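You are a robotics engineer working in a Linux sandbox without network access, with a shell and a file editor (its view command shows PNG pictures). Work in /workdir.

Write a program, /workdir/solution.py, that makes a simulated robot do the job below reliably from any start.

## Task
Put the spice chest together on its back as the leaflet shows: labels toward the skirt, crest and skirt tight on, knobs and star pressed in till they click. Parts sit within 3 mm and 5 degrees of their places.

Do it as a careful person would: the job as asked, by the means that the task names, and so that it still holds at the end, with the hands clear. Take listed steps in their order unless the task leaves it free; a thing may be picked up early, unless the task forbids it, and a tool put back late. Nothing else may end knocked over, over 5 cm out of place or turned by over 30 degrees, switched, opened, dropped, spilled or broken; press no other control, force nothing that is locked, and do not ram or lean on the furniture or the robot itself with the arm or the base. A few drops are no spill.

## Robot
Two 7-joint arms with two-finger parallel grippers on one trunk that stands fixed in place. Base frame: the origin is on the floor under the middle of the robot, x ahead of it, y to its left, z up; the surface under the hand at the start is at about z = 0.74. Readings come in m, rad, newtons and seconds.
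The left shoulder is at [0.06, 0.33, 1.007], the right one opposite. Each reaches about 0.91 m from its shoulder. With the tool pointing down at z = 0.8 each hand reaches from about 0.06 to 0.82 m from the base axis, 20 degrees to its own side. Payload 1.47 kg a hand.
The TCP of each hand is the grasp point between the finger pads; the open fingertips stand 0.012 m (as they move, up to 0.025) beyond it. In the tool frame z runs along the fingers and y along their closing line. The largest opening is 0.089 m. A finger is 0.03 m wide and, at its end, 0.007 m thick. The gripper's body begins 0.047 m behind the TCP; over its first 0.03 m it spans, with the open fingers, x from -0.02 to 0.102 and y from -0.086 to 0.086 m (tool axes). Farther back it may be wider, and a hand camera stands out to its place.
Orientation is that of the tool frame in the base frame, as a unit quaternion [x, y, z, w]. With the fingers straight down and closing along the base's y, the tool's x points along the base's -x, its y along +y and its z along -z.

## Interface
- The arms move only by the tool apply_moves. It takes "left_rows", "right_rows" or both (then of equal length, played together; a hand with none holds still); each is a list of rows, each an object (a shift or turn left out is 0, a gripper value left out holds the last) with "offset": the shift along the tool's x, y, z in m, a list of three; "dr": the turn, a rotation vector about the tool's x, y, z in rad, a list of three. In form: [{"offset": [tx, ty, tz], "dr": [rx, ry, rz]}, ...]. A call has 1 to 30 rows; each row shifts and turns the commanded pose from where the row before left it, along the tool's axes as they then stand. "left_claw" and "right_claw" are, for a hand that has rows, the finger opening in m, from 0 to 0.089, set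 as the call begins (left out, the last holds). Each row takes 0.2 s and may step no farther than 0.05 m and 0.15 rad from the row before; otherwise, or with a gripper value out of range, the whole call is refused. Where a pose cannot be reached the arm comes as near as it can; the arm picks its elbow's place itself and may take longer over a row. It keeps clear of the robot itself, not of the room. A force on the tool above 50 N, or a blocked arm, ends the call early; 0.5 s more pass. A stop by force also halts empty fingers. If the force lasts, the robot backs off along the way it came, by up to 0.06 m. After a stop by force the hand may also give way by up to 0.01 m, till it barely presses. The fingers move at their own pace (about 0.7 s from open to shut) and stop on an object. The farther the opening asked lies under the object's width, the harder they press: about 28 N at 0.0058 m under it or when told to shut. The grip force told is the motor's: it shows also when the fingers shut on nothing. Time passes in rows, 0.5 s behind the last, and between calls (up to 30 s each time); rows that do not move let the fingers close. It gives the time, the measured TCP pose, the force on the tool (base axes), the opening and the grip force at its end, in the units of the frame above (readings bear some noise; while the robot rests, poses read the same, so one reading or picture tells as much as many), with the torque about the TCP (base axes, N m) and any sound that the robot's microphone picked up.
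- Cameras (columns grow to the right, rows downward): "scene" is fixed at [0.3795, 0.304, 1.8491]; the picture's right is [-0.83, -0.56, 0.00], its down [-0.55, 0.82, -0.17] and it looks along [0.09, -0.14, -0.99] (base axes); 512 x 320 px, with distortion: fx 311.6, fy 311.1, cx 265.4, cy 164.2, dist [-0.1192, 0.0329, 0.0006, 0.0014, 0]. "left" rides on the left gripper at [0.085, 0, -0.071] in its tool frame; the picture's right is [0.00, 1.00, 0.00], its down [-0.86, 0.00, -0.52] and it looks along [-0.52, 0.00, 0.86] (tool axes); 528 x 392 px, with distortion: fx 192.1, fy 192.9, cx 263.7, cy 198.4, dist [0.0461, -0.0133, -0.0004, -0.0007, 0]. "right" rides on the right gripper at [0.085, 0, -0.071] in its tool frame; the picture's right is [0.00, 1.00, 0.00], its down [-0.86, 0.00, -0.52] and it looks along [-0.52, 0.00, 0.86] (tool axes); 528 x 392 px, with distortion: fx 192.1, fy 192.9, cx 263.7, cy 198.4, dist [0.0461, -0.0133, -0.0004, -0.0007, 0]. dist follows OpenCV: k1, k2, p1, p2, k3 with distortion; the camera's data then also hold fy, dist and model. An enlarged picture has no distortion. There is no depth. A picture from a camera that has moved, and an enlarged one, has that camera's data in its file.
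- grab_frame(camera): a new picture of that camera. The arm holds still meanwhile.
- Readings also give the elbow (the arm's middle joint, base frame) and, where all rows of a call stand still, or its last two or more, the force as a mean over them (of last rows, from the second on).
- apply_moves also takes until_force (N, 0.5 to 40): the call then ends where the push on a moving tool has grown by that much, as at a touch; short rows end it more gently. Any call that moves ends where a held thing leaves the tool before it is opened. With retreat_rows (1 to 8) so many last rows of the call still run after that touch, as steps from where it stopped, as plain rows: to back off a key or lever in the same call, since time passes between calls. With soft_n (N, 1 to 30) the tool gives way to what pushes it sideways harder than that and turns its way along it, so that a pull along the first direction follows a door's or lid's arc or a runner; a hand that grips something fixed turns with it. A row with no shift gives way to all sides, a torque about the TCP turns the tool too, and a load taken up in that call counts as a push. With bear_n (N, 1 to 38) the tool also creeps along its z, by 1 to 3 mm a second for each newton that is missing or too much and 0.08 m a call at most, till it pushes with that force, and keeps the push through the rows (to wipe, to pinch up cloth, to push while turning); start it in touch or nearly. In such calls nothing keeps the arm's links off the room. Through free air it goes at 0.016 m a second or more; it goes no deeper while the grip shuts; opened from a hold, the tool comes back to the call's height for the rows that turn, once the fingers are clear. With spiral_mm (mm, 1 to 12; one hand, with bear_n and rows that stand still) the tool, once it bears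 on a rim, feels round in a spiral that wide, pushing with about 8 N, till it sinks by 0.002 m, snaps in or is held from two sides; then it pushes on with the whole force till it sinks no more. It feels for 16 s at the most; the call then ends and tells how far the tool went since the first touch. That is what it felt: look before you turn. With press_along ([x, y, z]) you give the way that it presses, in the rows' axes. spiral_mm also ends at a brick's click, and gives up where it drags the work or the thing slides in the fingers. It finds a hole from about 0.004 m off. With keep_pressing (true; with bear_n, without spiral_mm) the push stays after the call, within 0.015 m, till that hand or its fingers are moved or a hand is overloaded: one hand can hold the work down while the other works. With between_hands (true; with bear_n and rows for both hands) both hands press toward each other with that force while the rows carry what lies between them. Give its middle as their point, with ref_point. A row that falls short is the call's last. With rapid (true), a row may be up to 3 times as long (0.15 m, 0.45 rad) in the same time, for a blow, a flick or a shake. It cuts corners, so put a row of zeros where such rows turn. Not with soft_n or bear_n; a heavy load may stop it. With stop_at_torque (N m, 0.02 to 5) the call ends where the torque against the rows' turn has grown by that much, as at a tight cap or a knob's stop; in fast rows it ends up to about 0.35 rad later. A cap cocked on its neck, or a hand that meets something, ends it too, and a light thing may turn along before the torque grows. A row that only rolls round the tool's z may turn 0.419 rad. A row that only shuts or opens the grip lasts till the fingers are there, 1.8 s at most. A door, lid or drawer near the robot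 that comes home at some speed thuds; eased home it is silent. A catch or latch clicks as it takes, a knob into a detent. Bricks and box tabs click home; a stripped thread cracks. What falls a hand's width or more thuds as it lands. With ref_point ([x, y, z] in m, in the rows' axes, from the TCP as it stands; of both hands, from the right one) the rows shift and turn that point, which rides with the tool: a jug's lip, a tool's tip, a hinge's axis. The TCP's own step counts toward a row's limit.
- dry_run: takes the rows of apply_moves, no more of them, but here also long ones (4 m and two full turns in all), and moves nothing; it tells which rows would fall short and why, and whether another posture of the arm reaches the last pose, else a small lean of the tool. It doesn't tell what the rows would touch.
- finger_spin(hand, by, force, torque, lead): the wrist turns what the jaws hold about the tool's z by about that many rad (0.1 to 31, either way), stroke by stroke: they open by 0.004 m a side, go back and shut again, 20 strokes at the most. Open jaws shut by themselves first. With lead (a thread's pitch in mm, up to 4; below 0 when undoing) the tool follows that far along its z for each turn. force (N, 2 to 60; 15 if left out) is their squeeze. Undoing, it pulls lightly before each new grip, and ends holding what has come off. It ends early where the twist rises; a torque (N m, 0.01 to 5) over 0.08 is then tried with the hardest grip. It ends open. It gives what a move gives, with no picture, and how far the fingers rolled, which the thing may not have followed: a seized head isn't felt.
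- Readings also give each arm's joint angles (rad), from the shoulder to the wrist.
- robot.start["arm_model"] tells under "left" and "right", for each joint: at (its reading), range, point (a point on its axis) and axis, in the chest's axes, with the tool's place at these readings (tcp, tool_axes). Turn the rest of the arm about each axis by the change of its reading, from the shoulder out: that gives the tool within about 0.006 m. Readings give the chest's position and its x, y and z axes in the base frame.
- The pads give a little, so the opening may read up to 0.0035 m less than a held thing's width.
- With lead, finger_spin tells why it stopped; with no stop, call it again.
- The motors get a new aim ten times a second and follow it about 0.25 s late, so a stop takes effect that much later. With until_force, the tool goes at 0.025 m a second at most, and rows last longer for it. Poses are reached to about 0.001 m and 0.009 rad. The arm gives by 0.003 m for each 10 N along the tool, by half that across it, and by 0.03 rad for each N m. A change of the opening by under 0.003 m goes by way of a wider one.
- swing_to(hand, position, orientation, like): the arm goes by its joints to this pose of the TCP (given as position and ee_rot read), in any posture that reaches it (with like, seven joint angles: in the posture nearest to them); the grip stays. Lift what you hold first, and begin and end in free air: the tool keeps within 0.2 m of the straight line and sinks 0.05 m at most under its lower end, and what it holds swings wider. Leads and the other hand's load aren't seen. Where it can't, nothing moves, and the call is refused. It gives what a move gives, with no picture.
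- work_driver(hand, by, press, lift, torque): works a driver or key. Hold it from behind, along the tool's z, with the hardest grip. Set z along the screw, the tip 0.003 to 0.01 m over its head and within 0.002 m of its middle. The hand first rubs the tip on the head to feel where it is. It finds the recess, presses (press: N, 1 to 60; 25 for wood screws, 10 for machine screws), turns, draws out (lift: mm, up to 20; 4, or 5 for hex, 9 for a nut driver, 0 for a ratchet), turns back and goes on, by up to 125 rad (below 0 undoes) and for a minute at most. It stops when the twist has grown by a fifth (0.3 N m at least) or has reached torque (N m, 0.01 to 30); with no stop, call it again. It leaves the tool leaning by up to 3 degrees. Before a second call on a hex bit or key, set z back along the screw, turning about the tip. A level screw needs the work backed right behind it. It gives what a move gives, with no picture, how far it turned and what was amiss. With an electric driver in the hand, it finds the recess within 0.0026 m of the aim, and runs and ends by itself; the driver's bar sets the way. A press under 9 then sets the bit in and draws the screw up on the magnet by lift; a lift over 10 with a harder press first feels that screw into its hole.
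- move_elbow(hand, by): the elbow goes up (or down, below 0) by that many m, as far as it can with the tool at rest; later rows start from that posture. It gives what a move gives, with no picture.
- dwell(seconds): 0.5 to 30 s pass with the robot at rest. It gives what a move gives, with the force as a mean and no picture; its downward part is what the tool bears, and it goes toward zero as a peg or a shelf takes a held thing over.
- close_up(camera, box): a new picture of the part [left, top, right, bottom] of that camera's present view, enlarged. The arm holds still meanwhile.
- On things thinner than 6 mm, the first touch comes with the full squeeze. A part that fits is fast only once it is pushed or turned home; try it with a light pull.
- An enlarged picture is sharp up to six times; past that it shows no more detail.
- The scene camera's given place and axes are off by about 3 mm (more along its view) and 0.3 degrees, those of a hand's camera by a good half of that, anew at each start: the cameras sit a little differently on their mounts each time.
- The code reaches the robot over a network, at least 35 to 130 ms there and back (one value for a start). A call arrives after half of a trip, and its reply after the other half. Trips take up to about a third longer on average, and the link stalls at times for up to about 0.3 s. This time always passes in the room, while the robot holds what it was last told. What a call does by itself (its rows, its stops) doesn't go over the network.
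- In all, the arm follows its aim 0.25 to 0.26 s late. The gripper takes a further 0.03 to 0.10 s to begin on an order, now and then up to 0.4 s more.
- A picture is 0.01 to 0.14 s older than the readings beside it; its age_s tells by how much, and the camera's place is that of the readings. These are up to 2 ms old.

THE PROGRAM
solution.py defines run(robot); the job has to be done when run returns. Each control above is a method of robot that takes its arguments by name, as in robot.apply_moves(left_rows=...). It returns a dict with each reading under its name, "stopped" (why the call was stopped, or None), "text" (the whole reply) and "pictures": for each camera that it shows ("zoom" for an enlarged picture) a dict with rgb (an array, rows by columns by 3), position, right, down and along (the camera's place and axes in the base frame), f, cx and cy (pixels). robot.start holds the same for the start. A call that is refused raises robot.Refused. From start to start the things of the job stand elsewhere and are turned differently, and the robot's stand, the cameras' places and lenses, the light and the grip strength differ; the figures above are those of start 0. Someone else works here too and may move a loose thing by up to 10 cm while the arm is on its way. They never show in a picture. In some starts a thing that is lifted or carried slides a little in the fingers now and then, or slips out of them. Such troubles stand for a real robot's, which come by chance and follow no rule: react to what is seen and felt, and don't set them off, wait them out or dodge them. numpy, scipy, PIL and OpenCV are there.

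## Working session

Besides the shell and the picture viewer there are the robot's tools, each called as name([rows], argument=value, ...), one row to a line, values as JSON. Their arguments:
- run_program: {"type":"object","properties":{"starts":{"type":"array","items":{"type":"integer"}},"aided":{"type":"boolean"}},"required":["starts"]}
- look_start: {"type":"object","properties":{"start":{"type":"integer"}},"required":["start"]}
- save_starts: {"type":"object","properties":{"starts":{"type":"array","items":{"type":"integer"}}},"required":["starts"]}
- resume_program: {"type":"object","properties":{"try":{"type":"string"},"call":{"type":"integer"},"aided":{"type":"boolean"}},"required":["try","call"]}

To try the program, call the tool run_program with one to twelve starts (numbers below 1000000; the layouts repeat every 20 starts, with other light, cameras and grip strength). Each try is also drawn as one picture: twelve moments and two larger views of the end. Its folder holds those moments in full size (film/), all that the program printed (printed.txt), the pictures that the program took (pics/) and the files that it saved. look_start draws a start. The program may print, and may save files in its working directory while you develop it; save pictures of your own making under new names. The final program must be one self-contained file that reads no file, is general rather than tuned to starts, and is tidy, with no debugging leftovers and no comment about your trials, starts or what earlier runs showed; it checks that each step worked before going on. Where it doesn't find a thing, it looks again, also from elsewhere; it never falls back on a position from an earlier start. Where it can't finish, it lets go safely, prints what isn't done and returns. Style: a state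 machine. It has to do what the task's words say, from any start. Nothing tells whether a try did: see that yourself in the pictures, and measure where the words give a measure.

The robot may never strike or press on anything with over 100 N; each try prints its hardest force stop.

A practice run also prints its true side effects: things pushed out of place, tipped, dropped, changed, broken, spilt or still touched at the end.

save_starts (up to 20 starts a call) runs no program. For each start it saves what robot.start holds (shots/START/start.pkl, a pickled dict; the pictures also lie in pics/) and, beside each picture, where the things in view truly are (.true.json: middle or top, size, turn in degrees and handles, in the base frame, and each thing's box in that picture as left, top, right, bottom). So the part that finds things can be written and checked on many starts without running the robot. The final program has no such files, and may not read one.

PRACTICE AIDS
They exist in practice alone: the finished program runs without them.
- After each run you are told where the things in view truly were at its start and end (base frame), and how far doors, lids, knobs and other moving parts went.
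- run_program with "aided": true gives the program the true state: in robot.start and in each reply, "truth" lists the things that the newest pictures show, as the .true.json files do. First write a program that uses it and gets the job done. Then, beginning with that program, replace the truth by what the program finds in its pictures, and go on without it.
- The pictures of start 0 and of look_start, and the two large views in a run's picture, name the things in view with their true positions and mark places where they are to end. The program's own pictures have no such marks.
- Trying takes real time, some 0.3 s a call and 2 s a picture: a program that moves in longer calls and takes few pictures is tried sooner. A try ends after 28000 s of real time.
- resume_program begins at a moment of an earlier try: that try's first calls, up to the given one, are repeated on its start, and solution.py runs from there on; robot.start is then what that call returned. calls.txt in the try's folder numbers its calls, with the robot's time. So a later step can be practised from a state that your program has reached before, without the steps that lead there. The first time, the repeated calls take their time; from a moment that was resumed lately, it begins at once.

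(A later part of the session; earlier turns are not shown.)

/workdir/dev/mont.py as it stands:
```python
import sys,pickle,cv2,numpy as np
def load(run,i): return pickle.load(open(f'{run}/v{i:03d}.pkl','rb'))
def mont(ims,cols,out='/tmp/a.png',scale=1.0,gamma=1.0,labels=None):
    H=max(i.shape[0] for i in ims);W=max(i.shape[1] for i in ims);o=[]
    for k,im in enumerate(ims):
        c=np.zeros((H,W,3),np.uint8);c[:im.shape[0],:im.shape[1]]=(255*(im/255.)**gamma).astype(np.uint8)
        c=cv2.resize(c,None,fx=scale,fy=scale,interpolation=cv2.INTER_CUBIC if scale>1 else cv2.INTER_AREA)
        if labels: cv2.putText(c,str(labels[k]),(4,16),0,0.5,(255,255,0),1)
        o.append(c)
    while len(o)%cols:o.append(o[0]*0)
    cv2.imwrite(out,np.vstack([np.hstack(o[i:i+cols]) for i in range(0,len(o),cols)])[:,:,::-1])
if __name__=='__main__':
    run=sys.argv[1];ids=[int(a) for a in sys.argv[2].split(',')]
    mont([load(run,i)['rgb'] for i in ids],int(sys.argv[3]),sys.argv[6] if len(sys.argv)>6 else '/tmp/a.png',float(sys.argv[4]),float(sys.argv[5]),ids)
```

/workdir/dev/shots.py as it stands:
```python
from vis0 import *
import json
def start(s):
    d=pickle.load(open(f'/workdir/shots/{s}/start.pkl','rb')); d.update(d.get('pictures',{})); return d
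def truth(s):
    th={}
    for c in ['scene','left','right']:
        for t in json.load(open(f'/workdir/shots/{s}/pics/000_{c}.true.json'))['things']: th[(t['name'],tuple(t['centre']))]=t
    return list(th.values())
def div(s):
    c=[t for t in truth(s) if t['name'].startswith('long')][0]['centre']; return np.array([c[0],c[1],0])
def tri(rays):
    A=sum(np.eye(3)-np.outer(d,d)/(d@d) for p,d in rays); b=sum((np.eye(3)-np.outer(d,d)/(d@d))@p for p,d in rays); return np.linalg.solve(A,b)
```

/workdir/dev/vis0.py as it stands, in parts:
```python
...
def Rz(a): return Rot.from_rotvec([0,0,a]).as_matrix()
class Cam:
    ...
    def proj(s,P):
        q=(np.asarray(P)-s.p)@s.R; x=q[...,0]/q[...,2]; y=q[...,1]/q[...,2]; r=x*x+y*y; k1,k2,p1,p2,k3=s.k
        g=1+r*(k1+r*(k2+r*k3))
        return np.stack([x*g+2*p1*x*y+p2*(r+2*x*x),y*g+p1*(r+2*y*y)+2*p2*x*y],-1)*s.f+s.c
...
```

run_program(starts=[0,15,2,11], aided=true)

```text
start 0: the program ran to its end; ended at 58 s after 62 calls; force stops 0; side effects: none; picture: runs/005_start0/film.png
truly, at the start (base frame, m): black spice chest case middle [0.523, 0.215, 0.771], turned 22.0 degrees; long slotted divider middle [0.704, 0.485, 0.776], turned -90.0 degrees; short slotted divider middle [0.616, 0.485, 0.776], turned -90.0 degrees; short slotted divider middle [0.66, 0.485, 0.776], turned -90.0 degrees; red spice drawer middle [0.624, 0.024, 0.774], turned 3.0 degrees; yellow spice drawer middle [0.672, -0.124, 0.774], turned -142.0 degrees; green spice drawer middle [0.855, -0.059, 0.774], turned -87.0 degrees; blue spice drawer middle [0.738, 0.112, 0.774], turned 154.0 degrees; cream spice drawer middle [0.743, 0.022, 0.774], turned 71.0 degrees; brown spice drawer middle [0.57, -0.132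, 0.774], turned 101.0 degrees; arched crest board middle [0.518, 0.461, 0.748], turned -79.0 degrees; scalloped skirt board middle [0.405, 0.467, 0.748], turned 95.0 degrees; wooden drawer knob middle [0.52, -0.181, 0.754], turned -78.0 degrees; wooden drawer knob middle [0.366, 0.005, 0.754], turned -115.0 degrees; wooden drawer knob middle [0.62, -0.047, 0.754], turned 170.0 degrees; wooden drawer knob middle [0.43, 0.08, 0.754], turned 111.0 degrees
truly, at the end (base frame, m): black spice chest case middle [0.523, 0.215, 0.771], turned 22.0 degrees; long slotted divider middle [0.704, 0.485, 0.776], turned -90.0 degrees; short slotted divider middle [0.616, 0.485, 0.776], turned -90.0 degrees; short slotted divider middle [0.66, 0.485, 0.776], turned -90.0 degrees; red spice drawer middle [0.624, 0.024, 0.774], turned 3.0 degrees; yellow spice drawer middle [0.672, -0.124, 0.774], turned -142.0 degrees; green spice drawer middle [0.855, -0.059, 0.774], turned -87.0 degrees; blue spice drawer middle [0.738, 0.112, 0.774], turned 154.0 degrees; cream spice drawer middle [0.743, 0.022, 0.774], turned 71.0 degrees; brown spice drawer middle [0.57, -0.132, 0.774], turned 101.0 degrees; arched crest board middle [0.518, 0.461, 0.748], turned -79.0 degrees; scalloped skirt board middle [0.405, 0.467, 0.748], turned 95.0 degrees; wooden drawer knob middle [0.52, -0.181, 0.754], turned -78.0 degrees; wooden drawer knob middle [0.366, 0.005, 0.754], turned -115.0 degrees; wooden drawer knob middle [0.62, -0.047, 0.754], turned 170.0 degrees; wooden drawer knob middle [0.43, 0.08, 0.754], turned 111.0 degrees
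  reply None ['left hand out of reach, approached as far as the arm can: row 1']
  reply None ['right hand out of reach, approached as far as the arm can: row 1']
 t 4.4 left [0.4275, 0.5283, 0.9858] [-0.174, 0.985, 0.001, 0.0] F [0.4, 0.4, 0.4] T [-0.05, 0.0, 0.02] w 0.089 g 0.0 q [0.522, -0.319, -0.92, 2.176, -0.276, 1.178, -3.058]
 t 4.4 right [0.4358, -0.1199, 0.9904] [0.0, 1.0, 0.0, 0.0] F [-0.4, 0.3, -0.4] T [-0.01, -0.01, 0.01] w 0.0888 g 0.0 q [1.19, -0.182, -0.639, 2.129, -0.117, 1.161, -2.534]
 t 6.8 left [0.6262, 0.4035, 0.9964] [-0.261, 0.965, -0.002, 0.0] F [0.2, -0.2, -0.5] T [0.02, 0.01, 0.01] w 0.089 g 0.1 q [0.524, 0.445, -0.833, 1.522, 0.339, 1.325, -2.96]
 t 6.8 right [0.6429, -0.1825, 0.9908] [0.131, 0.991, 0.0, 0.001] F [1.0, 0.6, 0.7] T [0.02, -0.02, -0.02] w 0.0888 g 0.1 q [0.761, 0.541, -0.716, 1.368, 0.353, 1.36, -2.834]
 t 9.4 left [0.5181, 0.3462, 0.9669] [-0.705, 0.71, -0.001, 0.001] F [-0.2, -0.9, -0.3] T [-0.03, 0.01, 0.01] w 0.089 g 0.0 q [1.0, -0.073, -1.014, 2.086, -0.068, 1.093, -1.56]
 t 9.4 right [0.5482, -0.1258, 0.9687] [0.706, 0.708, 0.001, -0.001] F [0.3, 0.0, -0.5] T [0.02, 0.01, -0.01] w 0.0888 g 0.0 q [1.257, 0.326, -0.979, 1.784, 0.293, 1.187, -1.382]
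 t 12.2 left [0.5359, 0.4391, 0.9102] [1.0, 0.001, -0.002, -0.001] F [-0.7, 0.4, 0.3] T [-0.01, -0.02, 0.0] w 0.089 g 0.0 q [0.871, 0.295, -1.169, 2.051, 0.319, 0.998, -0.459]
 t 12.2 right [0.5945, -0.1399, 0.9293] [1.0, -0.001, -0.003, 0.001] F [0.1, 0.3, -0.2] T [0.0, 0.0, 0.02] w 0.0888 g 0.1 q [1.23, 0.681, -1.169, 1.646, 0.651, 1.267, -0.066]
 t 15.0 left [0.4995, 0.3357, 0.9693] [0.706, 0.708, 0.001, 0.002] F [-0.4, 0.2, 0.1] T [0.0, 0.0, -0.01] w 0.089 g 0.2 q [1.628, 0.543, -1.841, 2.115, 0.559, 1.236, 1.117]
 t 15.0 right [0.56, -0.2551, 0.9705] [0.708, -0.706, 0.002, 0.0] F [0.1, 0.4, 0.3] T [-0.01, -0.06, -0.02] w 0.0888 g 0.1 q [1.388, 0.773, -1.611, 1.838, 0.782, 1.403, 1.169]

start 15: the program ran to its end; ended at 34 s after 46 calls; force stops 0; side effects: none; picture: runs/005_start15/film.png
truly, at the start (base frame, m): black spice chest case middle [0.548, 0.289, 0.771], turned 170.0 degrees; long slotted divider middle [0.754, 0.585, 0.776], turned -90.0 degrees; short slotted divider middle [0.666, 0.585, 0.776], turned -90.0 degrees; short slotted divider middle [0.71, 0.585, 0.776], turned -90.0 degrees; red spice drawer middle [0.656, 0.096, 0.774], turned -22.0 degrees; yellow spice drawer middle [0.728, 0.319, 0.774], turned 76.0 degrees; green spice drawer middle [0.852, 0.004, 0.774], turned -33.0 degrees; blue spice drawer middle [0.757, 0.22, 0.774], turned -99.0 degrees; cream spice drawer middle [0.723, -0.001, 0.774], turned -159.0 degrees; brown spice drawer middle [0.625, -0.023, 0.774], turned 179.0 degrees; arched crest board middle [0.46, 0.572, 0.748], turned -91.0 degrees; scalloped skirt board middle [0.629, 0.436, 0.748], turned 172.0 degrees; wooden drawer knob middle [0.445, 0.162, 0.754], turned -25.0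 degrees; wooden drawer knob middle [0.412, 0.082, 0.754], turned -162.0 degrees; wooden drawer knob middle [0.612, -0.078, 0.754], turned 28.0 degrees; wooden drawer knob middle [0.56, 0.148, 0.754], turned -32.0 degrees
truly, at the end (base frame, m): black spice chest case middle [0.548, 0.289, 0.771], turned 170.0 degrees; long slotted divider middle [0.754, 0.585, 0.776], turned -90.0 degrees; short slotted divider middle [0.666, 0.585, 0.776], turned -90.0 degrees; short slotted divider middle [0.71, 0.585, 0.776], turned -90.0 degrees; red spice drawer middle [0.656, 0.096, 0.774], turned -22.0 degrees; yellow spice drawer middle [0.728, 0.319, 0.774], turned 76.0 degrees; green spice drawer middle [0.852, 0.004, 0.774], turned -33.0 degrees; blue spice drawer middle [0.757, 0.22, 0.774], turned -99.0 degrees; cream spice drawer middle [0.723, -0.001, 0.774], turned -159.0 degrees; brown spice drawer middle [0.625, -0.023, 0.774], turned 179.0 degrees; arched crest board middle [0.46, 0.572, 0.748], turned -91.0 degrees; scalloped skirt board middle [0.629, 0.436, 0.748], turned 172.0 degrees; wooden drawer knob middle [0.445, 0.162, 0.754], turned -25.0 degrees; wooden drawer knob middle [0.412, 0.082, 0.754], turned -162.0 degrees; wooden drawer knob middle [0.612, -0.078, 0.754], turned 28.0 degrees; wooden drawer knob middle [0.56, 0.148, 0.754], turned -32.0 degrees
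  reply None ['left hand out of reach, approached as far as the arm can: row 1']
  reply None ['right hand out of reach, approached as far as the arm can: row 1']
 t 3.5 left [0.4314, 0.5291, 0.9889] [-0.173, 0.985, 0.001, 0.001] F [-0.8, -0.4, 0.0] T [0.02, -0.02, 0.0] w 0.089 g 0.0 q [-0.461, -0.176, -0.03, 2.166, -0.007, 1.148, 3.004]
 t 3.5 right [0.4357, -0.1206, 0.9896] [0.0, 1.0, 0.0, 0.0] F [0.1, 0.1, -0.8] T [-0.01, 0.01, 0.02] w 0.0891 g 0.0 q [0.972, -0.161, -0.436, 2.133, -0.073, 1.155, -2.573]
 t 9.7 left [0.6228, 0.4035, 0.99] [-0.26, 0.966, -0.002, -0.002] F [0.9, 0.0, 0.4] T [-0.01, 0.0, -0.02] w 0.089 g 0.1 q [-0.319, 0.33, 0.225, 1.559, -0.072, 1.265, -2.7]
 t 9.7 right [0.6407, -0.1818, 0.9895] [0.128, 0.992, 0.0, 0.0] F [-0.4, 0.2, -0.1] T [0.02, 0.01, 0.02] w 0.0891 g 0.0 q [0.66, 0.496, -0.559, 1.384, 0.262, 1.335, -2.789]
 t 12.4 left [0.519, 0.346, 0.9681] [-0.706, 0.708, 0.0, 0.002] F [0.9, 0.0, -0.5] T [-0.02, 0.01, 0.01] w 0.089 g 0.1 q [-0.232, -0.035, 0.195, 2.077, 0.003, 1.094, -1.611]
 t 12.4 right [0.5521, -0.1243, 0.9698] [0.708, 0.706, 0.002, 0.001] F [0.1, -0.1, 0.2] T [-0.03, 0.01, 0.03] w 0.0891 g 0.1 q [1.066, 0.274, -0.752, 1.773, 0.202, 1.169, -1.312]
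 t 15.3 left [0.5364, 0.4387, 0.9107] [1.0, -0.001, 0.001, 0.001] F [0.1, 0.9, -0.4] T [-0.01, -0.02, -0.01] w 0.089 g 0.1 q [-0.297, 0.122, 0.073, 2.063, -0.007, 0.956, -0.222]
 t 15.3 right [0.5942, -0.1393, 0.9292] [1.0, -0.001, -0.003, 0.003] F [0.2, -0.3, -0.5] T [-0.01, -0.03, 0.0] w 0.0891 g 0.1 q [1.127, 0.562, -0.984, 1.66, 0.492, 1.197, 0.028]
 t 18.2 left [0.4988, 0.3343, 0.9697] [0.706, 0.708, -0.002, -0.001] F [0.1, 0.0, -0.9] T [-0.05, 0.03, -0.04] w 0.089 g 0.1 q [-0.171, -0.099, 0.155, 2.142, 0.019, 1.101, 1.548]
 t 18.2 right [0.56, -0.2555, 0.9685] [-0.706, 0.708, 0.001, 0.003] F [0.2, 0.3, -1.1] T [-0.01, 0.0, -0.02] w 0.0891 g 0.1 q [1.384, 0.567, -1.489, 1.866, 0.599, 1.279, 1.292]
  reply None ['right hand out of reach, approached as far as the arm can: row 14 (row 14: the arm is stretched; short by 0.008 m and 0.105 rad)']

start 2: the program ran to its end; ended at 32 s after 46 calls; force stops 0; side effects: none; picture: runs/005_start2/film.png
truly, at the start (base frame, m): black spice chest case middle [0.497, 0.199, 0.771], turned 170.0 degrees; long slotted divider middle [0.704, 0.485, 0.776], turned -90.0 degrees; short slotted divider middle [0.616, 0.485, 0.776], turned -90.0 degrees; short slotted divider middle [0.66, 0.485, 0.776], turned -90.0 degrees; red spice drawer middle [0.681, 0.084, 0.774], turned 77.0 degrees; yellow spice drawer middle [0.578, -0.256, 0.774], turned 91.0 degrees; green spice drawer middle [0.699, 0.201, 0.774], turned 84.0 degrees; blue spice drawer middle [0.508, 0.059, 0.774], turned 63.0 degrees; cream spice drawer middle [0.846, -0.16, 0.774], turned -180.0 degrees; brown spice drawer middle [0.583, -0.03, 0.774], turned 91.0 degrees; arched crest board middle [0.519, 0.486, 0.748], turned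 -96.0 degrees; scalloped skirt board middle [0.418, 0.502, 0.748], turned -97.0 degrees; wooden drawer knob middle [0.69, -0.189, 0.754], turned 18.0 degrees; wooden drawer knob middle [0.367, -0.092, 0.754], turned -92.0 degrees; wooden drawer knob middle [0.547, -0.089, 0.754], turned -74.0 degrees; wooden drawer knob middle [0.393, 0.079, 0.748], turned -150.0 degrees
truly, at the end (base frame, m): black spice chest case middle [0.497, 0.199, 0.771], turned 170.0 degrees; long slotted divider middle [0.704, 0.485, 0.776], turned -90.0 degrees; short slotted divider middle [0.616, 0.485, 0.776], turned -90.0 degrees; short slotted divider middle [0.66, 0.485, 0.776], turned -90.0 degrees; red spice drawer middle [0.681, 0.084, 0.774], turned 77.0 degrees; yellow spice drawer middle [0.578, -0.256, 0.774], turned 91.0 degrees; green spice drawer middle [0.699, 0.201, 0.774], turned 84.0 degrees; blue spice drawer middle [0.51, 0.057, 0.774], turned 65.0 degrees; cream spice drawer middle [0.846, -0.16, 0.774], turned -180.0 degrees; brown spice drawer middle [0.583, -0.03, 0.774], turned 91.0 degrees; arched crest board middle [0.519, 0.486, 0.748], turned -96.0 degrees; scalloped skirt board middle [0.418, 0.502, 0.748], turned -97.0 degrees; wooden drawer knob middle [0.69, -0.189, 0.754], turned 18.0 degrees; wooden drawer knob middle [0.367, -0.092, 0.754], turned -92.0 degrees; wooden drawer knob middle [0.547, -0.089, 0.754], turned -74.0 degrees; wooden drawer knob middle [0.393, 0.079, 0.748], turned -150.0 degrees
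  reply None ['left hand out of reach, approached as far as the arm can: row 1']
  reply None ['right hand out of reach, approached as far as the arm can: row 1']
 t 5.5 left [0.4313, 0.5285, 0.9913] [-0.172, 0.985, 0.002, 0.0] F [0.3, -0.1, -0.8] T [-0.02, 0.04, 0.01] w 0.0889 g 0.1 q [0.534, -0.311, -0.927, 2.154, -0.269, 1.192, -3.063]
 t 5.5 right [0.4354, -0.1201, 0.9898] [0.0, 1.0, 0.0, 0.0] F [0.4, -0.5, 0.0] T [0.05, 0.01, -0.01] w 0.089 g 0.1 q [0.726, -0.148, -0.204, 2.133, -0.033, 1.154, -2.604]
 t 8.4 left [0.6228, 0.4035, 0.9901] [-0.26, 0.966, -0.003, -0.002] F [0.2, -0.7, -0.3] T [0.01, 0.0, -0.03] w 0.0889 g 0.1 q [0.534, 0.436, -0.838, 1.552, 0.339, 1.306, -2.964]
 t 8.4 right [0.6405, -0.1822, 0.9888] [0.128, 0.992, 0.0, 0.001] F [0.1, 0.4, -0.8] T [0.01, -0.01, 0.02] w 0.089 g 0.0 q [0.483, 0.454, -0.312, 1.395, 0.14, 1.312, -2.719]
 t 11.2 left [0.5196, 0.3457, 0.9686] [0.708, -0.706, 0.0, -0.001] F [0.0, 0.1, 0.8] T [0.02, -0.01, -0.01] w 0.0889 g 0.1 q [1.028, -0.065, -1.042, 2.073, -0.065, 1.1, -1.553]
 t 11.2 right [0.5513, -0.1243, 0.9708] [0.709, 0.705, 0.0, -0.001] F [0.6, -0.3, 0.4] T [0.02, -0.02, 0.03] w 0.089 g 0.0 q [0.822, 0.229, -0.471, 1.773, 0.113, 1.166, -1.25]
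 t 14.0 left [0.5362, 0.4405, 0.91] [1.0, -0.002, 0.002, -0.002] F [0.2, -0.9, 0.1] T [-0.02, 0.05, 0.01] w 0.0889 g 0.1 q [0.869, 0.288, -1.168, 2.058, 0.316, 0.988, -0.463]
 t 14.0 right [0.5955, -0.14, 0.93] [1.0, -0.002, -0.002, 0.001] F [-0.4, 0.3, -0.2] T [0.02, -0.02, 0.0] w 0.089 g 0.1 q [0.897, 0.44, -0.668, 1.672, 0.293, 1.138, 0.154]
 t 16.8 left [0.5002, 0.3349, 0.9705] [0.706, 0.708, 0.001, 0.0] F [0.3, -0.9, -0.6] T [-0.03, -0.01, 0.0] w 0.0889 g 0.1 q [1.613, 0.567, -1.836, 2.107, 0.576, 1.253, 1.107]
 t 16.8 right [0.5604, -0.2555, 0.9694] [0.708, -0.706, 0.002, -0.003] F [-0.7, 0.0, 0.0] T [-0.01, 0.0, -0.02] w 0.089 g 0.0 q [1.145, 0.223, -1.075, 1.895, 0.216, 1.14, 1.557]

start 11: the program ran to its end; ended at 29 s after 46 calls; force stops 0; side effects: spice blue is still touched; picture: runs/005_start11/film.png
truly, at the start (base frame, m): black spice chest case middle [0.572, 0.349, 0.771], turned -179.0 degrees; long slotted divider middle [0.754, 0.585, 0.776], turned -90.0 degrees; short slotted divider middle [0.666, 0.585, 0.776], turned -90.0 degrees; short slotted divider middle [0.71, 0.585, 0.776], turned -90.0 degrees; red spice drawer middle [0.727, 0.039, 0.774], turned -177.0 degrees; yellow spice drawer middle [0.609, -0.055, 0.774], turned 167.0 degrees; green spice drawer middle [0.45, 0.146, 0.774], turned -175.0 degrees; blue spice drawer middle [0.547, -0.164, 0.774], turned 96.0 degrees; cream spice drawer middle [0.725, -0.1, 0.774], turned -111.0 degrees; brown spice drawer middle [0.614, 0.2, 0.774], turned -158.0 degrees; arched crest board middle [0.581, 0.558, 0.748], turned -91.0 degrees; scalloped skirt board middle [0.496, 0.589, 0.748], turned 96.0 degrees; wooden drawer knob middle [0.521, 0.129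, 0.754], turned -142.0 degrees; wooden drawer knob middle [0.476, 0.254, 0.754], turned -169.0 degrees; wooden drawer knob middle [0.626, 0.076, 0.754], turned 150.0 degrees; wooden drawer knob middle [0.491, -0.176, 0.75], turned -154.0 degrees
truly, at the end (base frame, m): black spice chest case middle [0.572, 0.349, 0.771], turned -179.0 degrees; long slotted divider middle [0.754, 0.585, 0.776], turned -90.0 degrees; short slotted divider middle [0.666, 0.585, 0.776], turned -90.0 degrees; short slotted divider middle [0.71, 0.585, 0.776], turned -90.0 degrees; red spice drawer middle [0.727, 0.039, 0.774], turned -177.0 degrees; yellow spice drawer middle [0.609, -0.055, 0.774], turned 167.0 degrees; green spice drawer middle [0.45, 0.146, 0.774], turned -175.0 degrees; blue spice drawer middle [0.487, -0.109, 0.787], turned 139.0 degrees; cream spice drawer middle [0.725, -0.1, 0.774], turned -111.0 degrees; brown spice drawer middle [0.614, 0.2, 0.774], turned -158.0 degrees; arched crest board middle [0.581, 0.558, 0.748], turned -91.0 degrees; scalloped skirt board middle [0.496, 0.589, 0.748], turned 96.0 degrees; wooden drawer knob middle [0.521, 0.129, 0.754], turned -142.0 degrees; wooden drawer knob middle [0.476, 0.254, 0.754], turned -169.0 degrees; wooden drawer knob middle [0.626, 0.076, 0.754], turned 150.0 degrees; wooden drawer knob middle [0.491, -0.176, 0.75], turned -154.0 degrees
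  reply None ['left hand out of reach, approached as far as the arm can: row 1']
  reply None ['right hand out of reach, approached as far as the arm can: row 1']
 t 4.1 left [0.4287, 0.5298, 0.9893] [-0.173, 0.985, 0.002, 0.0] F [0.2, 0.7, 0.8] T [-0.02, 0.01, -0.03] w 0.0887 g 0.0 q [0.698, -0.407, -1.054, 2.155, -0.377, 1.22, -2.978]
 t 4.1 right [0.4352, -0.1201, 0.99] [0.0, 1.0, 0.0, 0.0] F [0.7, 0.2, 0.0] T [0.03, -0.03, 0.0] w 0.0889 g 0.0 q [0.436, -0.147, 0.07, 2.133, 0.01, 1.154, -2.641]
 t 6.7 left [0.6251, 0.4007, 0.9905] [-0.26, 0.966, -0.001, 0.0] F [0.1, 0.2, 0.1] T [0.04, 0.02, 0.0] w 0.0887 g 0.1 q [0.595, 0.473, -0.922, 1.543, 0.386, 1.318, -2.986]
 t 6.7 right [0.6423, -0.1833, 0.9883] [0.131, 0.991, 0.001, 0.0] F [-0.2, 1.1, 1.0] T [-0.03, 0.0, 0.0] w 0.0889 g 0.0 q [0.283, 0.445, -0.049, 1.386, 0.023, 1.309, -2.644]
 t 9.4 left [0.5192, 0.3461, 0.9698] [0.707, -0.707, 0.0, 0.0] F [0.5, 0.0, -0.1] T [0.0, -0.02, -0.01] w 0.0887 g 0.1 q [1.299, -0.124, -1.29, 2.068, -0.133, 1.112, -1.501]
 t 9.4 right [0.5493, -0.1243, 0.9705] [0.707, 0.708, 0.0, 0.001] F [-0.4, 0.2, 0.3] T [-0.03, 0.0, -0.01] w 0.0889 g 0.0 q [0.52, 0.201, -0.133, 1.784, 0.026, 1.157, -1.194]
 t 12.3 left [0.5353, 0.44, 0.9092] [1.0, 0.0, -0.002, 0.002] F [-0.5, -1.2, 0.7] T [-0.01, -0.02, 0.01] w 0.0887 g 0.1 q [0.977, 0.419, -1.321, 2.04, 0.476, 1.049, -0.574]
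 t 12.3 right [0.5952, -0.1397, 0.9304] [1.0, 0.001, 0.001, -0.001] F [-0.6, 0.2, -0.3] T [0.0, -0.01, 0.0] w 0.0889 g 0.1 q [0.6, 0.37, -0.304, 1.686, 0.122, 1.103, 0.26]
 t 15.2 left [0.4986, 0.3353, 0.97] [0.708, 0.707, 0.002, 0.001] F [-0.4, -0.8, 0.5] T [0.0, 0.0, 0.01] w 0.0887 g 0.0 q [1.52, 0.784, -1.85, 2.093, 0.763, 1.382, 0.958]
 t 15.2 right [0.5603, -0.2548, 0.9703] [-0.705, 0.709, -0.001, -0.002] F [-0.1, 0.5, -0.1] T [-0.02, 0.0, 0.0] w 0.0889 g 0.1 q [0.712, 0.143, -0.593, 1.885, 0.086, 1.141, 1.663]
```

```bash
cd /workdir; ls runs; for r in runs/00[5-8]*; do ls -la --time-style=full-iso $r/solution.py $r/printed.txt | awk '{print $7}'; done; cut -c1-60,100-230 runs/005_start0/printed.txt | head -14; head -8 runs/005_start0/calls.txt; grep apply runs/005_start0/calls.txt | head -6
```

```text
002_start4
003_start4
004_start4
005_start0
005_start11
005_start15
005_start2
18:09:15.180250476
18:08:31.709609489
18:09:13.465913052
18:08:32.294687750
18:09:34.970165007
18:08:32.386033495
18:09:16.266254140
18:08:31.799549725
  reply None ['left hand out of reach, approached as far as 
  reply None ['right hand out of reach, approached as far as
 t 4.4 left [0.4275, 0.5283, 0.9858] [-0.174, 0.985, 0.001, .02] w 0.089 g 0.0 q [0.522, -0.319, -0.92, 2.176, -0.276, 1.178, -3.058]
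 t 4.4 right [0.4358, -0.1199, 0.9904] [0.0, 1.0, 0.0, 0.0] 01] w 0.0888 g 0.0 q [1.19, -0.182, -0.639, 2.129, -0.117, 1.161, -2.534]
 t 6.8 left [0.6262, 0.4035, 0.9964] [-0.261, 0.965, -0.002,, 0.01] w 0.089 g 0.1 q [0.524, 0.445, -0.833, 1.522, 0.339, 1.325, -2.96]
 t 6.8 right [0.6429, -0.1825, 0.9908] [0.131, 0.991, 0.0, 0 -0.02] w 0.0888 g 0.1 q [0.761, 0.541, -0.716, 1.368, 0.353, 1.36, -2.834]
 t 9.4 left [0.5181, 0.3462, 0.9669] [-0.705, 0.71, -0.001, .01, 0.01] w 0.089 g 0.0 q [1.0, -0.073, -1.014, 2.086, -0.068, 1.093, -1.56]
 t 9.4 right [0.5482, -0.1258, 0.9687] [0.706, 0.708, 0.001,01, -0.01] w 0.0888 g 0.0 q [1.257, 0.326, -0.979, 1.784, 0.293, 1.187, -1.382]
 t 12.2 left [0.5359, 0.4391, 0.9102] [1.0, 0.001, -0.002, -02, 0.0] w 0.089 g 0.0 q [0.871, 0.295, -1.169, 2.051, 0.319, 0.998, -0.459]
 t 12.2 right [0.5945, -0.1399, 0.9293] [1.0, -0.001, -0.003, 0.02] w 0.0888 g 0.1 q [1.23, 0.681, -1.169, 1.646, 0.651, 1.267, -0.066]
 t 15.0 left [0.4995, 0.3357, 0.9693] [0.706, 0.708, 0.001, -0.01] w 0.089 g 0.2 q [1.628, 0.543, -1.841, 2.115, 0.559, 1.236, 1.117]
 t 15.0 right [0.56, -0.2551, 0.9705] [0.708, -0.706, 0.002,, -0.02] w 0.0888 g 0.1 q [1.388, 0.773, -1.611, 1.838, 0.782, 1.403, 1.169]
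1 1.5 s move_elbow
2 2.6 s move_elbow
3 4.4 s apply_moves
4 4.5 s close_up
5 4.6 s close_up
6 4.7 s close_up
7 4.8 s close_up
8 5.0 s close_up
3 4.4 s apply_moves
10 6.8 s apply_moves
17 9.4 s apply_moves
24 12.2 s apply_moves
31 15.0 s apply_moves
38 17.0 s apply_moves
```

```bash
cd /workdir
cd dev; python3 - <<'E'
from vis0 import *
L=[('0',31),('0',32),('0',33),('0',35),('0',36),('0',37),('0',38),('0',40),('15',31),('15',32),('15',33),('15',34),('2',31),('2',32),('2',33),('2',34),('11',31),('11',32),('11',33),('11',34)]
mont([load(f'../runs/005_start{s}',i)['rgb'] for s,i in L],5,scale=0.6,labels=L)
mont([load(f'../runs/005_start15',i)['rgb'] for i in range(1,31)],6,'/tmp/b.png',scale=0.5,labels=list(range(1,31)))
E
```

```text
(no output)
```

View /tmp/a.png

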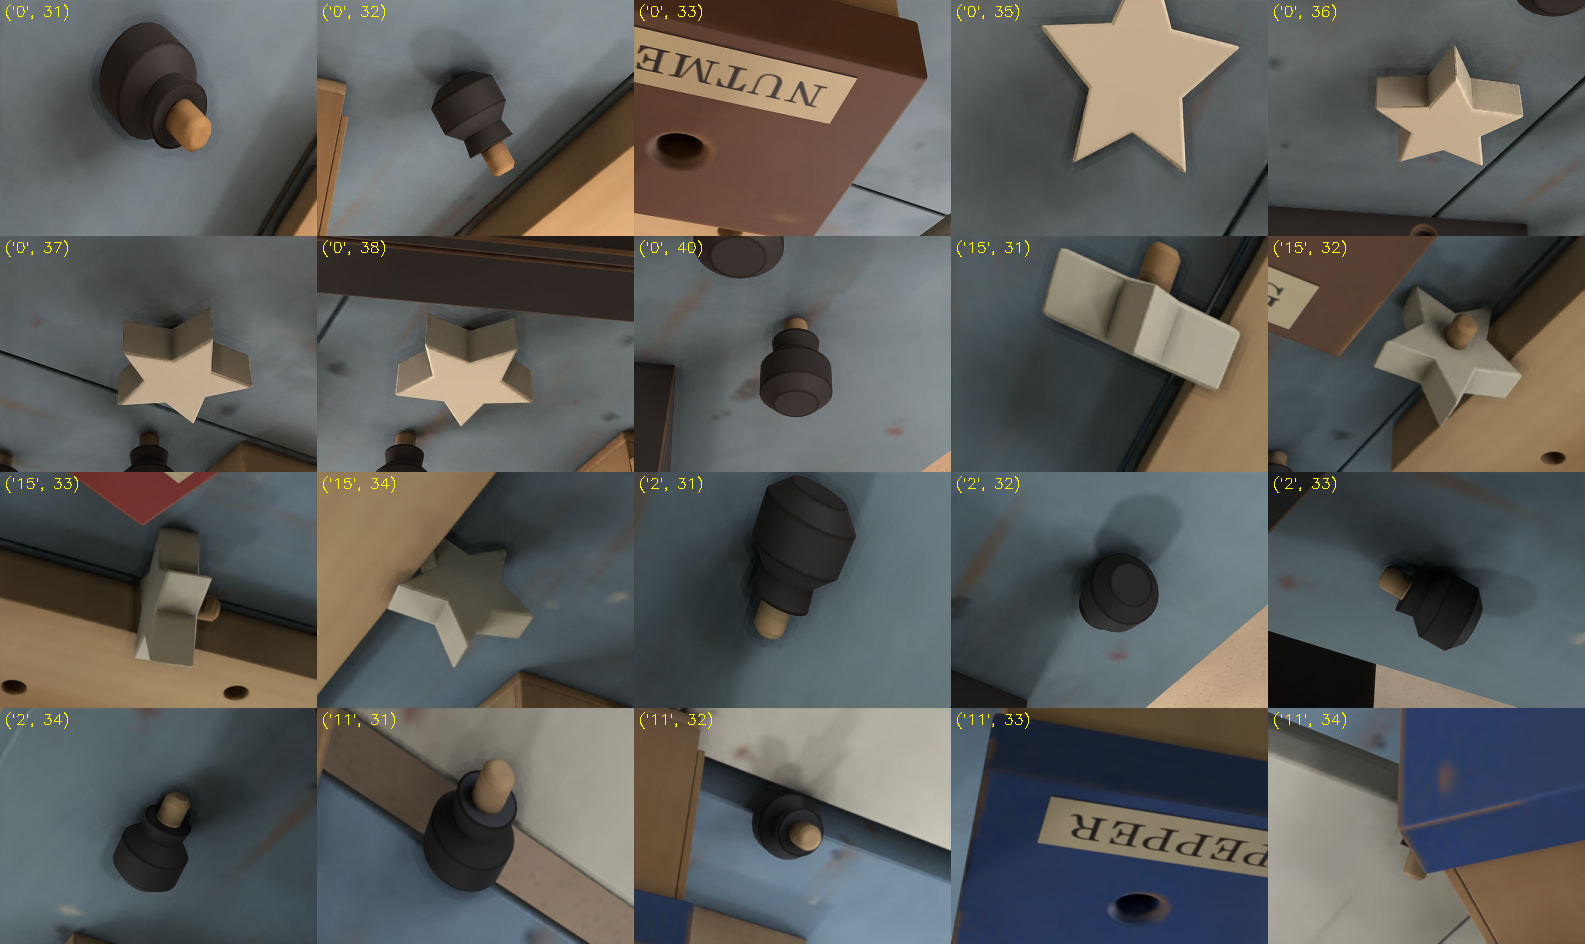

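View /tmp/b.png

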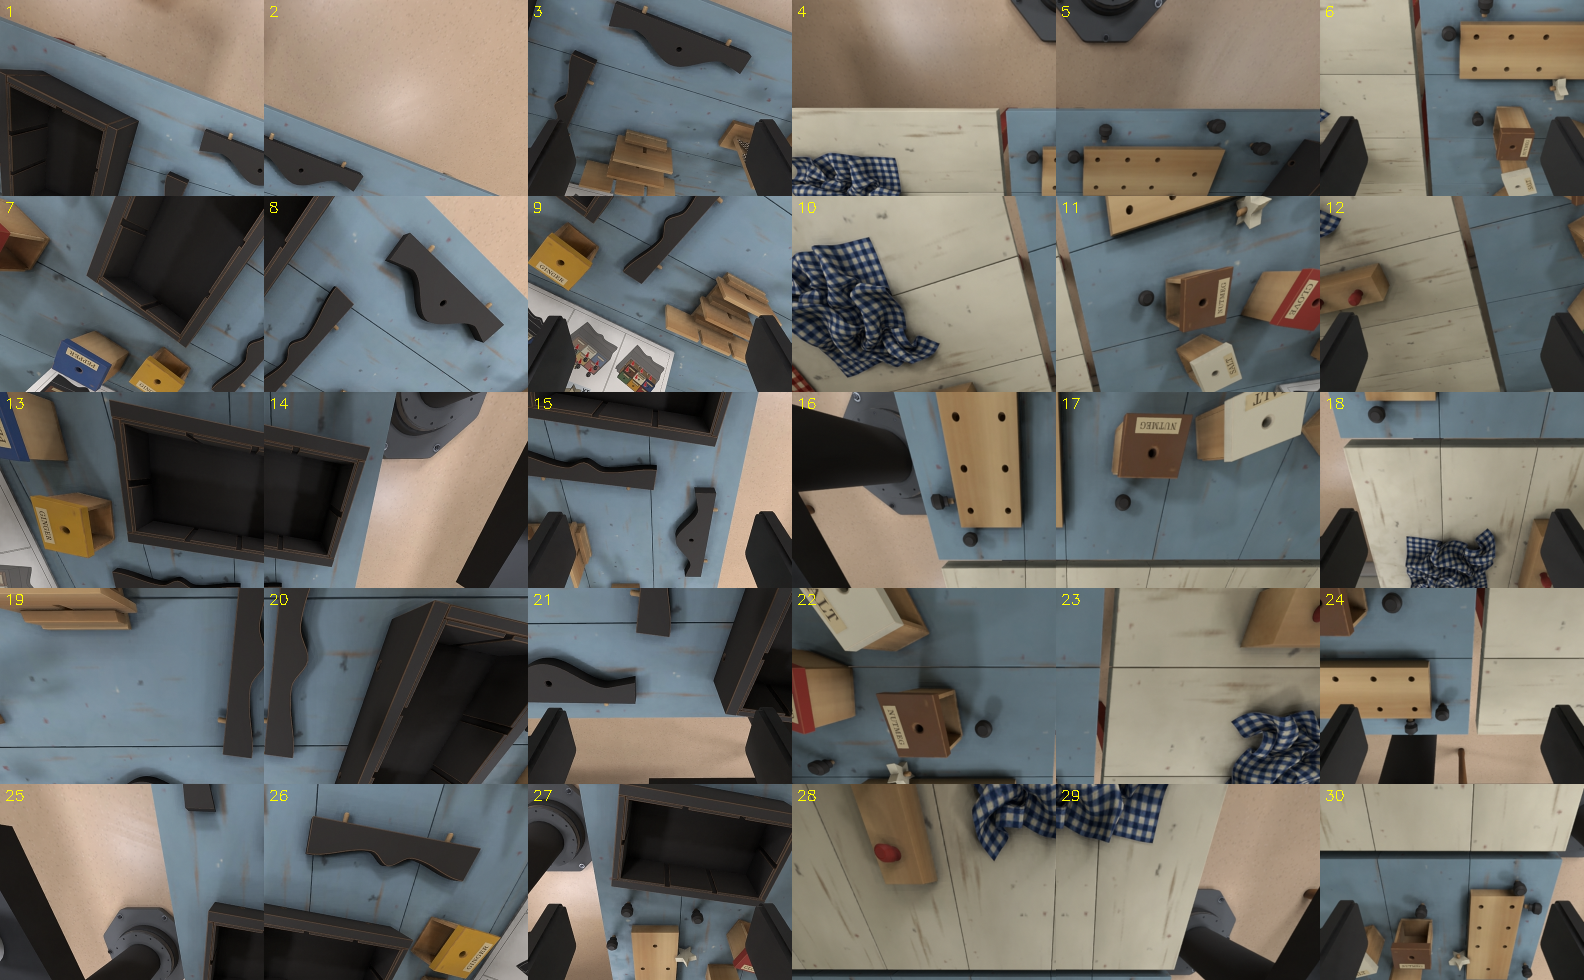

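```bash
cd /workdir/dev; cat > col.py <<'E'
from shots import *
import collections
S=collections.defaultdict(list)
def feats(rgb):
    f=np.log(cv2.GaussianBlur(rgb.astype(np.float32),(0,0),0.8)+6); return np.dstack([f.mean(2),f[...,0]-f[...,1],f[...,2]-f[...,1]])
for s in range(20):
  d=start(s)
  for cam in ('left','right','scene'):
    c=Cam(d[cam]); F=feats(c.rgb); dv=div(s)
    def at(P):
        uv=c.proj(np.array(P)); ok=(uv[:,0]>1)&(uv[:,0]<F.shape[1]-2)&(uv[:,1]>1)&(uv[:,1]<(225 if cam!='scene' else 318)); uv=np.round(uv[ok]).astype(int); return F[uv[:,1],uv[:,0]]
    g=np.random.RandomState(0).rand(3000,2)*[.42,.95]+dv[:2]+[-.35,-.72]; t=at(np.c_[g,np.full(3000,.74)]); t=t[(t[:,2]-t[:,1]>0.12)&(t[:,0]>3.9)]; t0=np.median(t,0)
    S['T0 '+('scene' if cam=='scene' else 'hand')].append(t0); S['table'].extend((t-t0)[:100])
    if cam=='scene': continue
    for th in truth(s):
        R=Rz(np.radians(th['yaw'])); p=np.array(th['centre']); n=th['name']
        if 'spice drawer' in n: L=[(n,[[.018,.008,.034],[-.018,.008,.034]]),('label',[[.0,-.0167,.034]])]
        elif 'case' in n: L=[('case',[[0,.059,.031],[0,-.059,.031]]),('inside',[[0,0,.031]])]
        elif 'crest' in n: L=[('board',[[.03,-.005,.008],[-.03,-.005,.008]])]
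        elif 'knob' in n: L=[('knob',[[0,0,.006]])]
        elif 'divider' in n: L=[('divider',[[.02,0,.018]])]
        else: L=[]
        for k,P in L: S[k].extend(at(p+np.array(P)@R.T)-t0)
    S['pegboard'].extend(at(dv+[[-.265,-.55,.76],[-.265,-.62,.76]])-t0)
    S['cream table'].extend(at(dv+[[-.3,-.8,.74],[-.2,-.8,.74]])-t0)
    S['floor'].extend(at(dv+[[-.4,-.8,.74],[-.4,-.2,.74]])-t0)
    S['leaflet'].extend(at(dv+[[.105,-.15,.755]])-t0)
np.set_printoptions(precision=2,suppress=True)
for k,v in S.items():
    v=np.array(v); print(f'{k:22s}',len(v),'L',np.percentile(v[:,0],[5,20,50,80,95]),'a',np.percentile(v[:,1],[5,20,50,80,95]),'b',np.percentile(v[:,2],[5,20,50,80,95]))
E
python3 col.py
```

```text
T0 hand                40 L [4.58 4.64 4.7  4.79 4.94] a [-0.16 -0.14 -0.12 -0.1  -0.08] b [0.03 0.04 0.06 0.08 0.1 ]
table                  5713 L [-0.35 -0.15  0.    0.11  0.21] a [-0.02 -0.01 -0.    0.01  0.03] b [-0.03 -0.01  0.    0.01  0.02]
case                   39 L [-0.94 -0.92 -0.83 -0.71 -0.58] a [0.14 0.18 0.21 0.25 0.26] b [-0.17 -0.15 -0.12 -0.11 -0.08]
inside                 15 L [-2.13 -1.79 -1.42 -1.3  -1.24] a [0.16 0.18 0.19 0.21 0.24] b [-0.15 -0.12 -0.11 -0.07 -0.06]
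divider                6 L [-0.25 -0.12 -0.06  0.07  0.09] a [0.35 0.35 0.38 0.4  0.41] b [-0.44 -0.42 -0.41 -0.4  -0.39]
red spice drawer       9 L [-0.56 -0.5  -0.46 -0.45 -0.43] a [0.99 1.01 1.03 1.04 1.06] b [-0.23 -0.21 -0.19 -0.17 -0.16]
label                  65 L [0.02 0.08 0.17 0.23 0.34] a [0.21 0.23 0.25 0.27 0.32] b [-0.41 -0.35 -0.31 -0.28 -0.23]
yellow spice drawer    25 L [-0.26 -0.17 -0.08  0.02  0.07] a [0.39 0.41 0.42 0.44 0.47] b [-1.12 -1.07 -0.99 -0.91 -0.74]
green spice drawer     25 L [-0.42 -0.28 -0.22 -0.19 -0.13] a [-0.06 -0.06 -0.05 -0.04 -0.03] b [-0.39 -0.38 -0.36 -0.35 -0.35]
blue spice drawer      40 L [-0.44 -0.43 -0.37 -0.28 -0.22] a [-0.15 -0.13 -0.11 -0.1  -0.04] b [0.22 0.3  0.32 0.33 0.34]
cream spice drawer     7 L [0.26 0.3  0.38 0.51 0.52] a [0.18 0.18 0.2  0.2  0.2 ] b [-0.24 -0.23 -0.22 -0.19 -0.19]
brown spice drawer     28 L [-0.59 -0.54 -0.43 -0.35 -0.29] a [0.42 0.44 0.47 0.49 0.52] b [-0.41 -0.39 -0.35 -0.3  -0.27]
board                  48 L [-0.98 -0.9  -0.83 -0.73 -0.63] a [0.17 0.17 0.19 0.2  0.21] b [-0.13 -0.12 -0.11 -0.09 -0.07]
knob                   112 L [-1.14 -0.94 -0.83 -0.74 -0.55] a [0.13 0.17 0.18 0.2  0.25] b [-0.17 -0.12 -0.09 -0.08 -0.06]
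pegboard               77 L [0.06 0.1  0.17 0.25 0.39] a [0.32 0.33 0.35 0.36 0.38] b [-0.45 -0.42 -0.41 -0.39 -0.37]
cream table            56 L [-0.09  0.26  0.43  0.55  0.65] a [0.18 0.18 0.19 0.21 0.27] b [-0.28 -0.22 -0.19 -0.18 -0.16]
floor                  49 L [-0.34 -0.06  0.11  0.29  0.55] a [0.23 0.27 0.3  0.32 0.35] b [-0.31 -0.27 -0.25 -0.22 -0.14]Traceback (most recent call last):
  File "/workdir/dev/col.py", line 30, in <module>
    v=np.array(v); print(f'{k:22s}',len(v),'L',np.percentile(v[:,0],[5,20,50,80,95]),'a',np.percentile(v[:,1],[5,20,50,80,95]),'b',np.percentile(v[:,2],[5,20,50,80,95]))
                                                             ~^^^^^
IndexError: too many indices for array: array is 1-dimensional, but 2 were indexed
```

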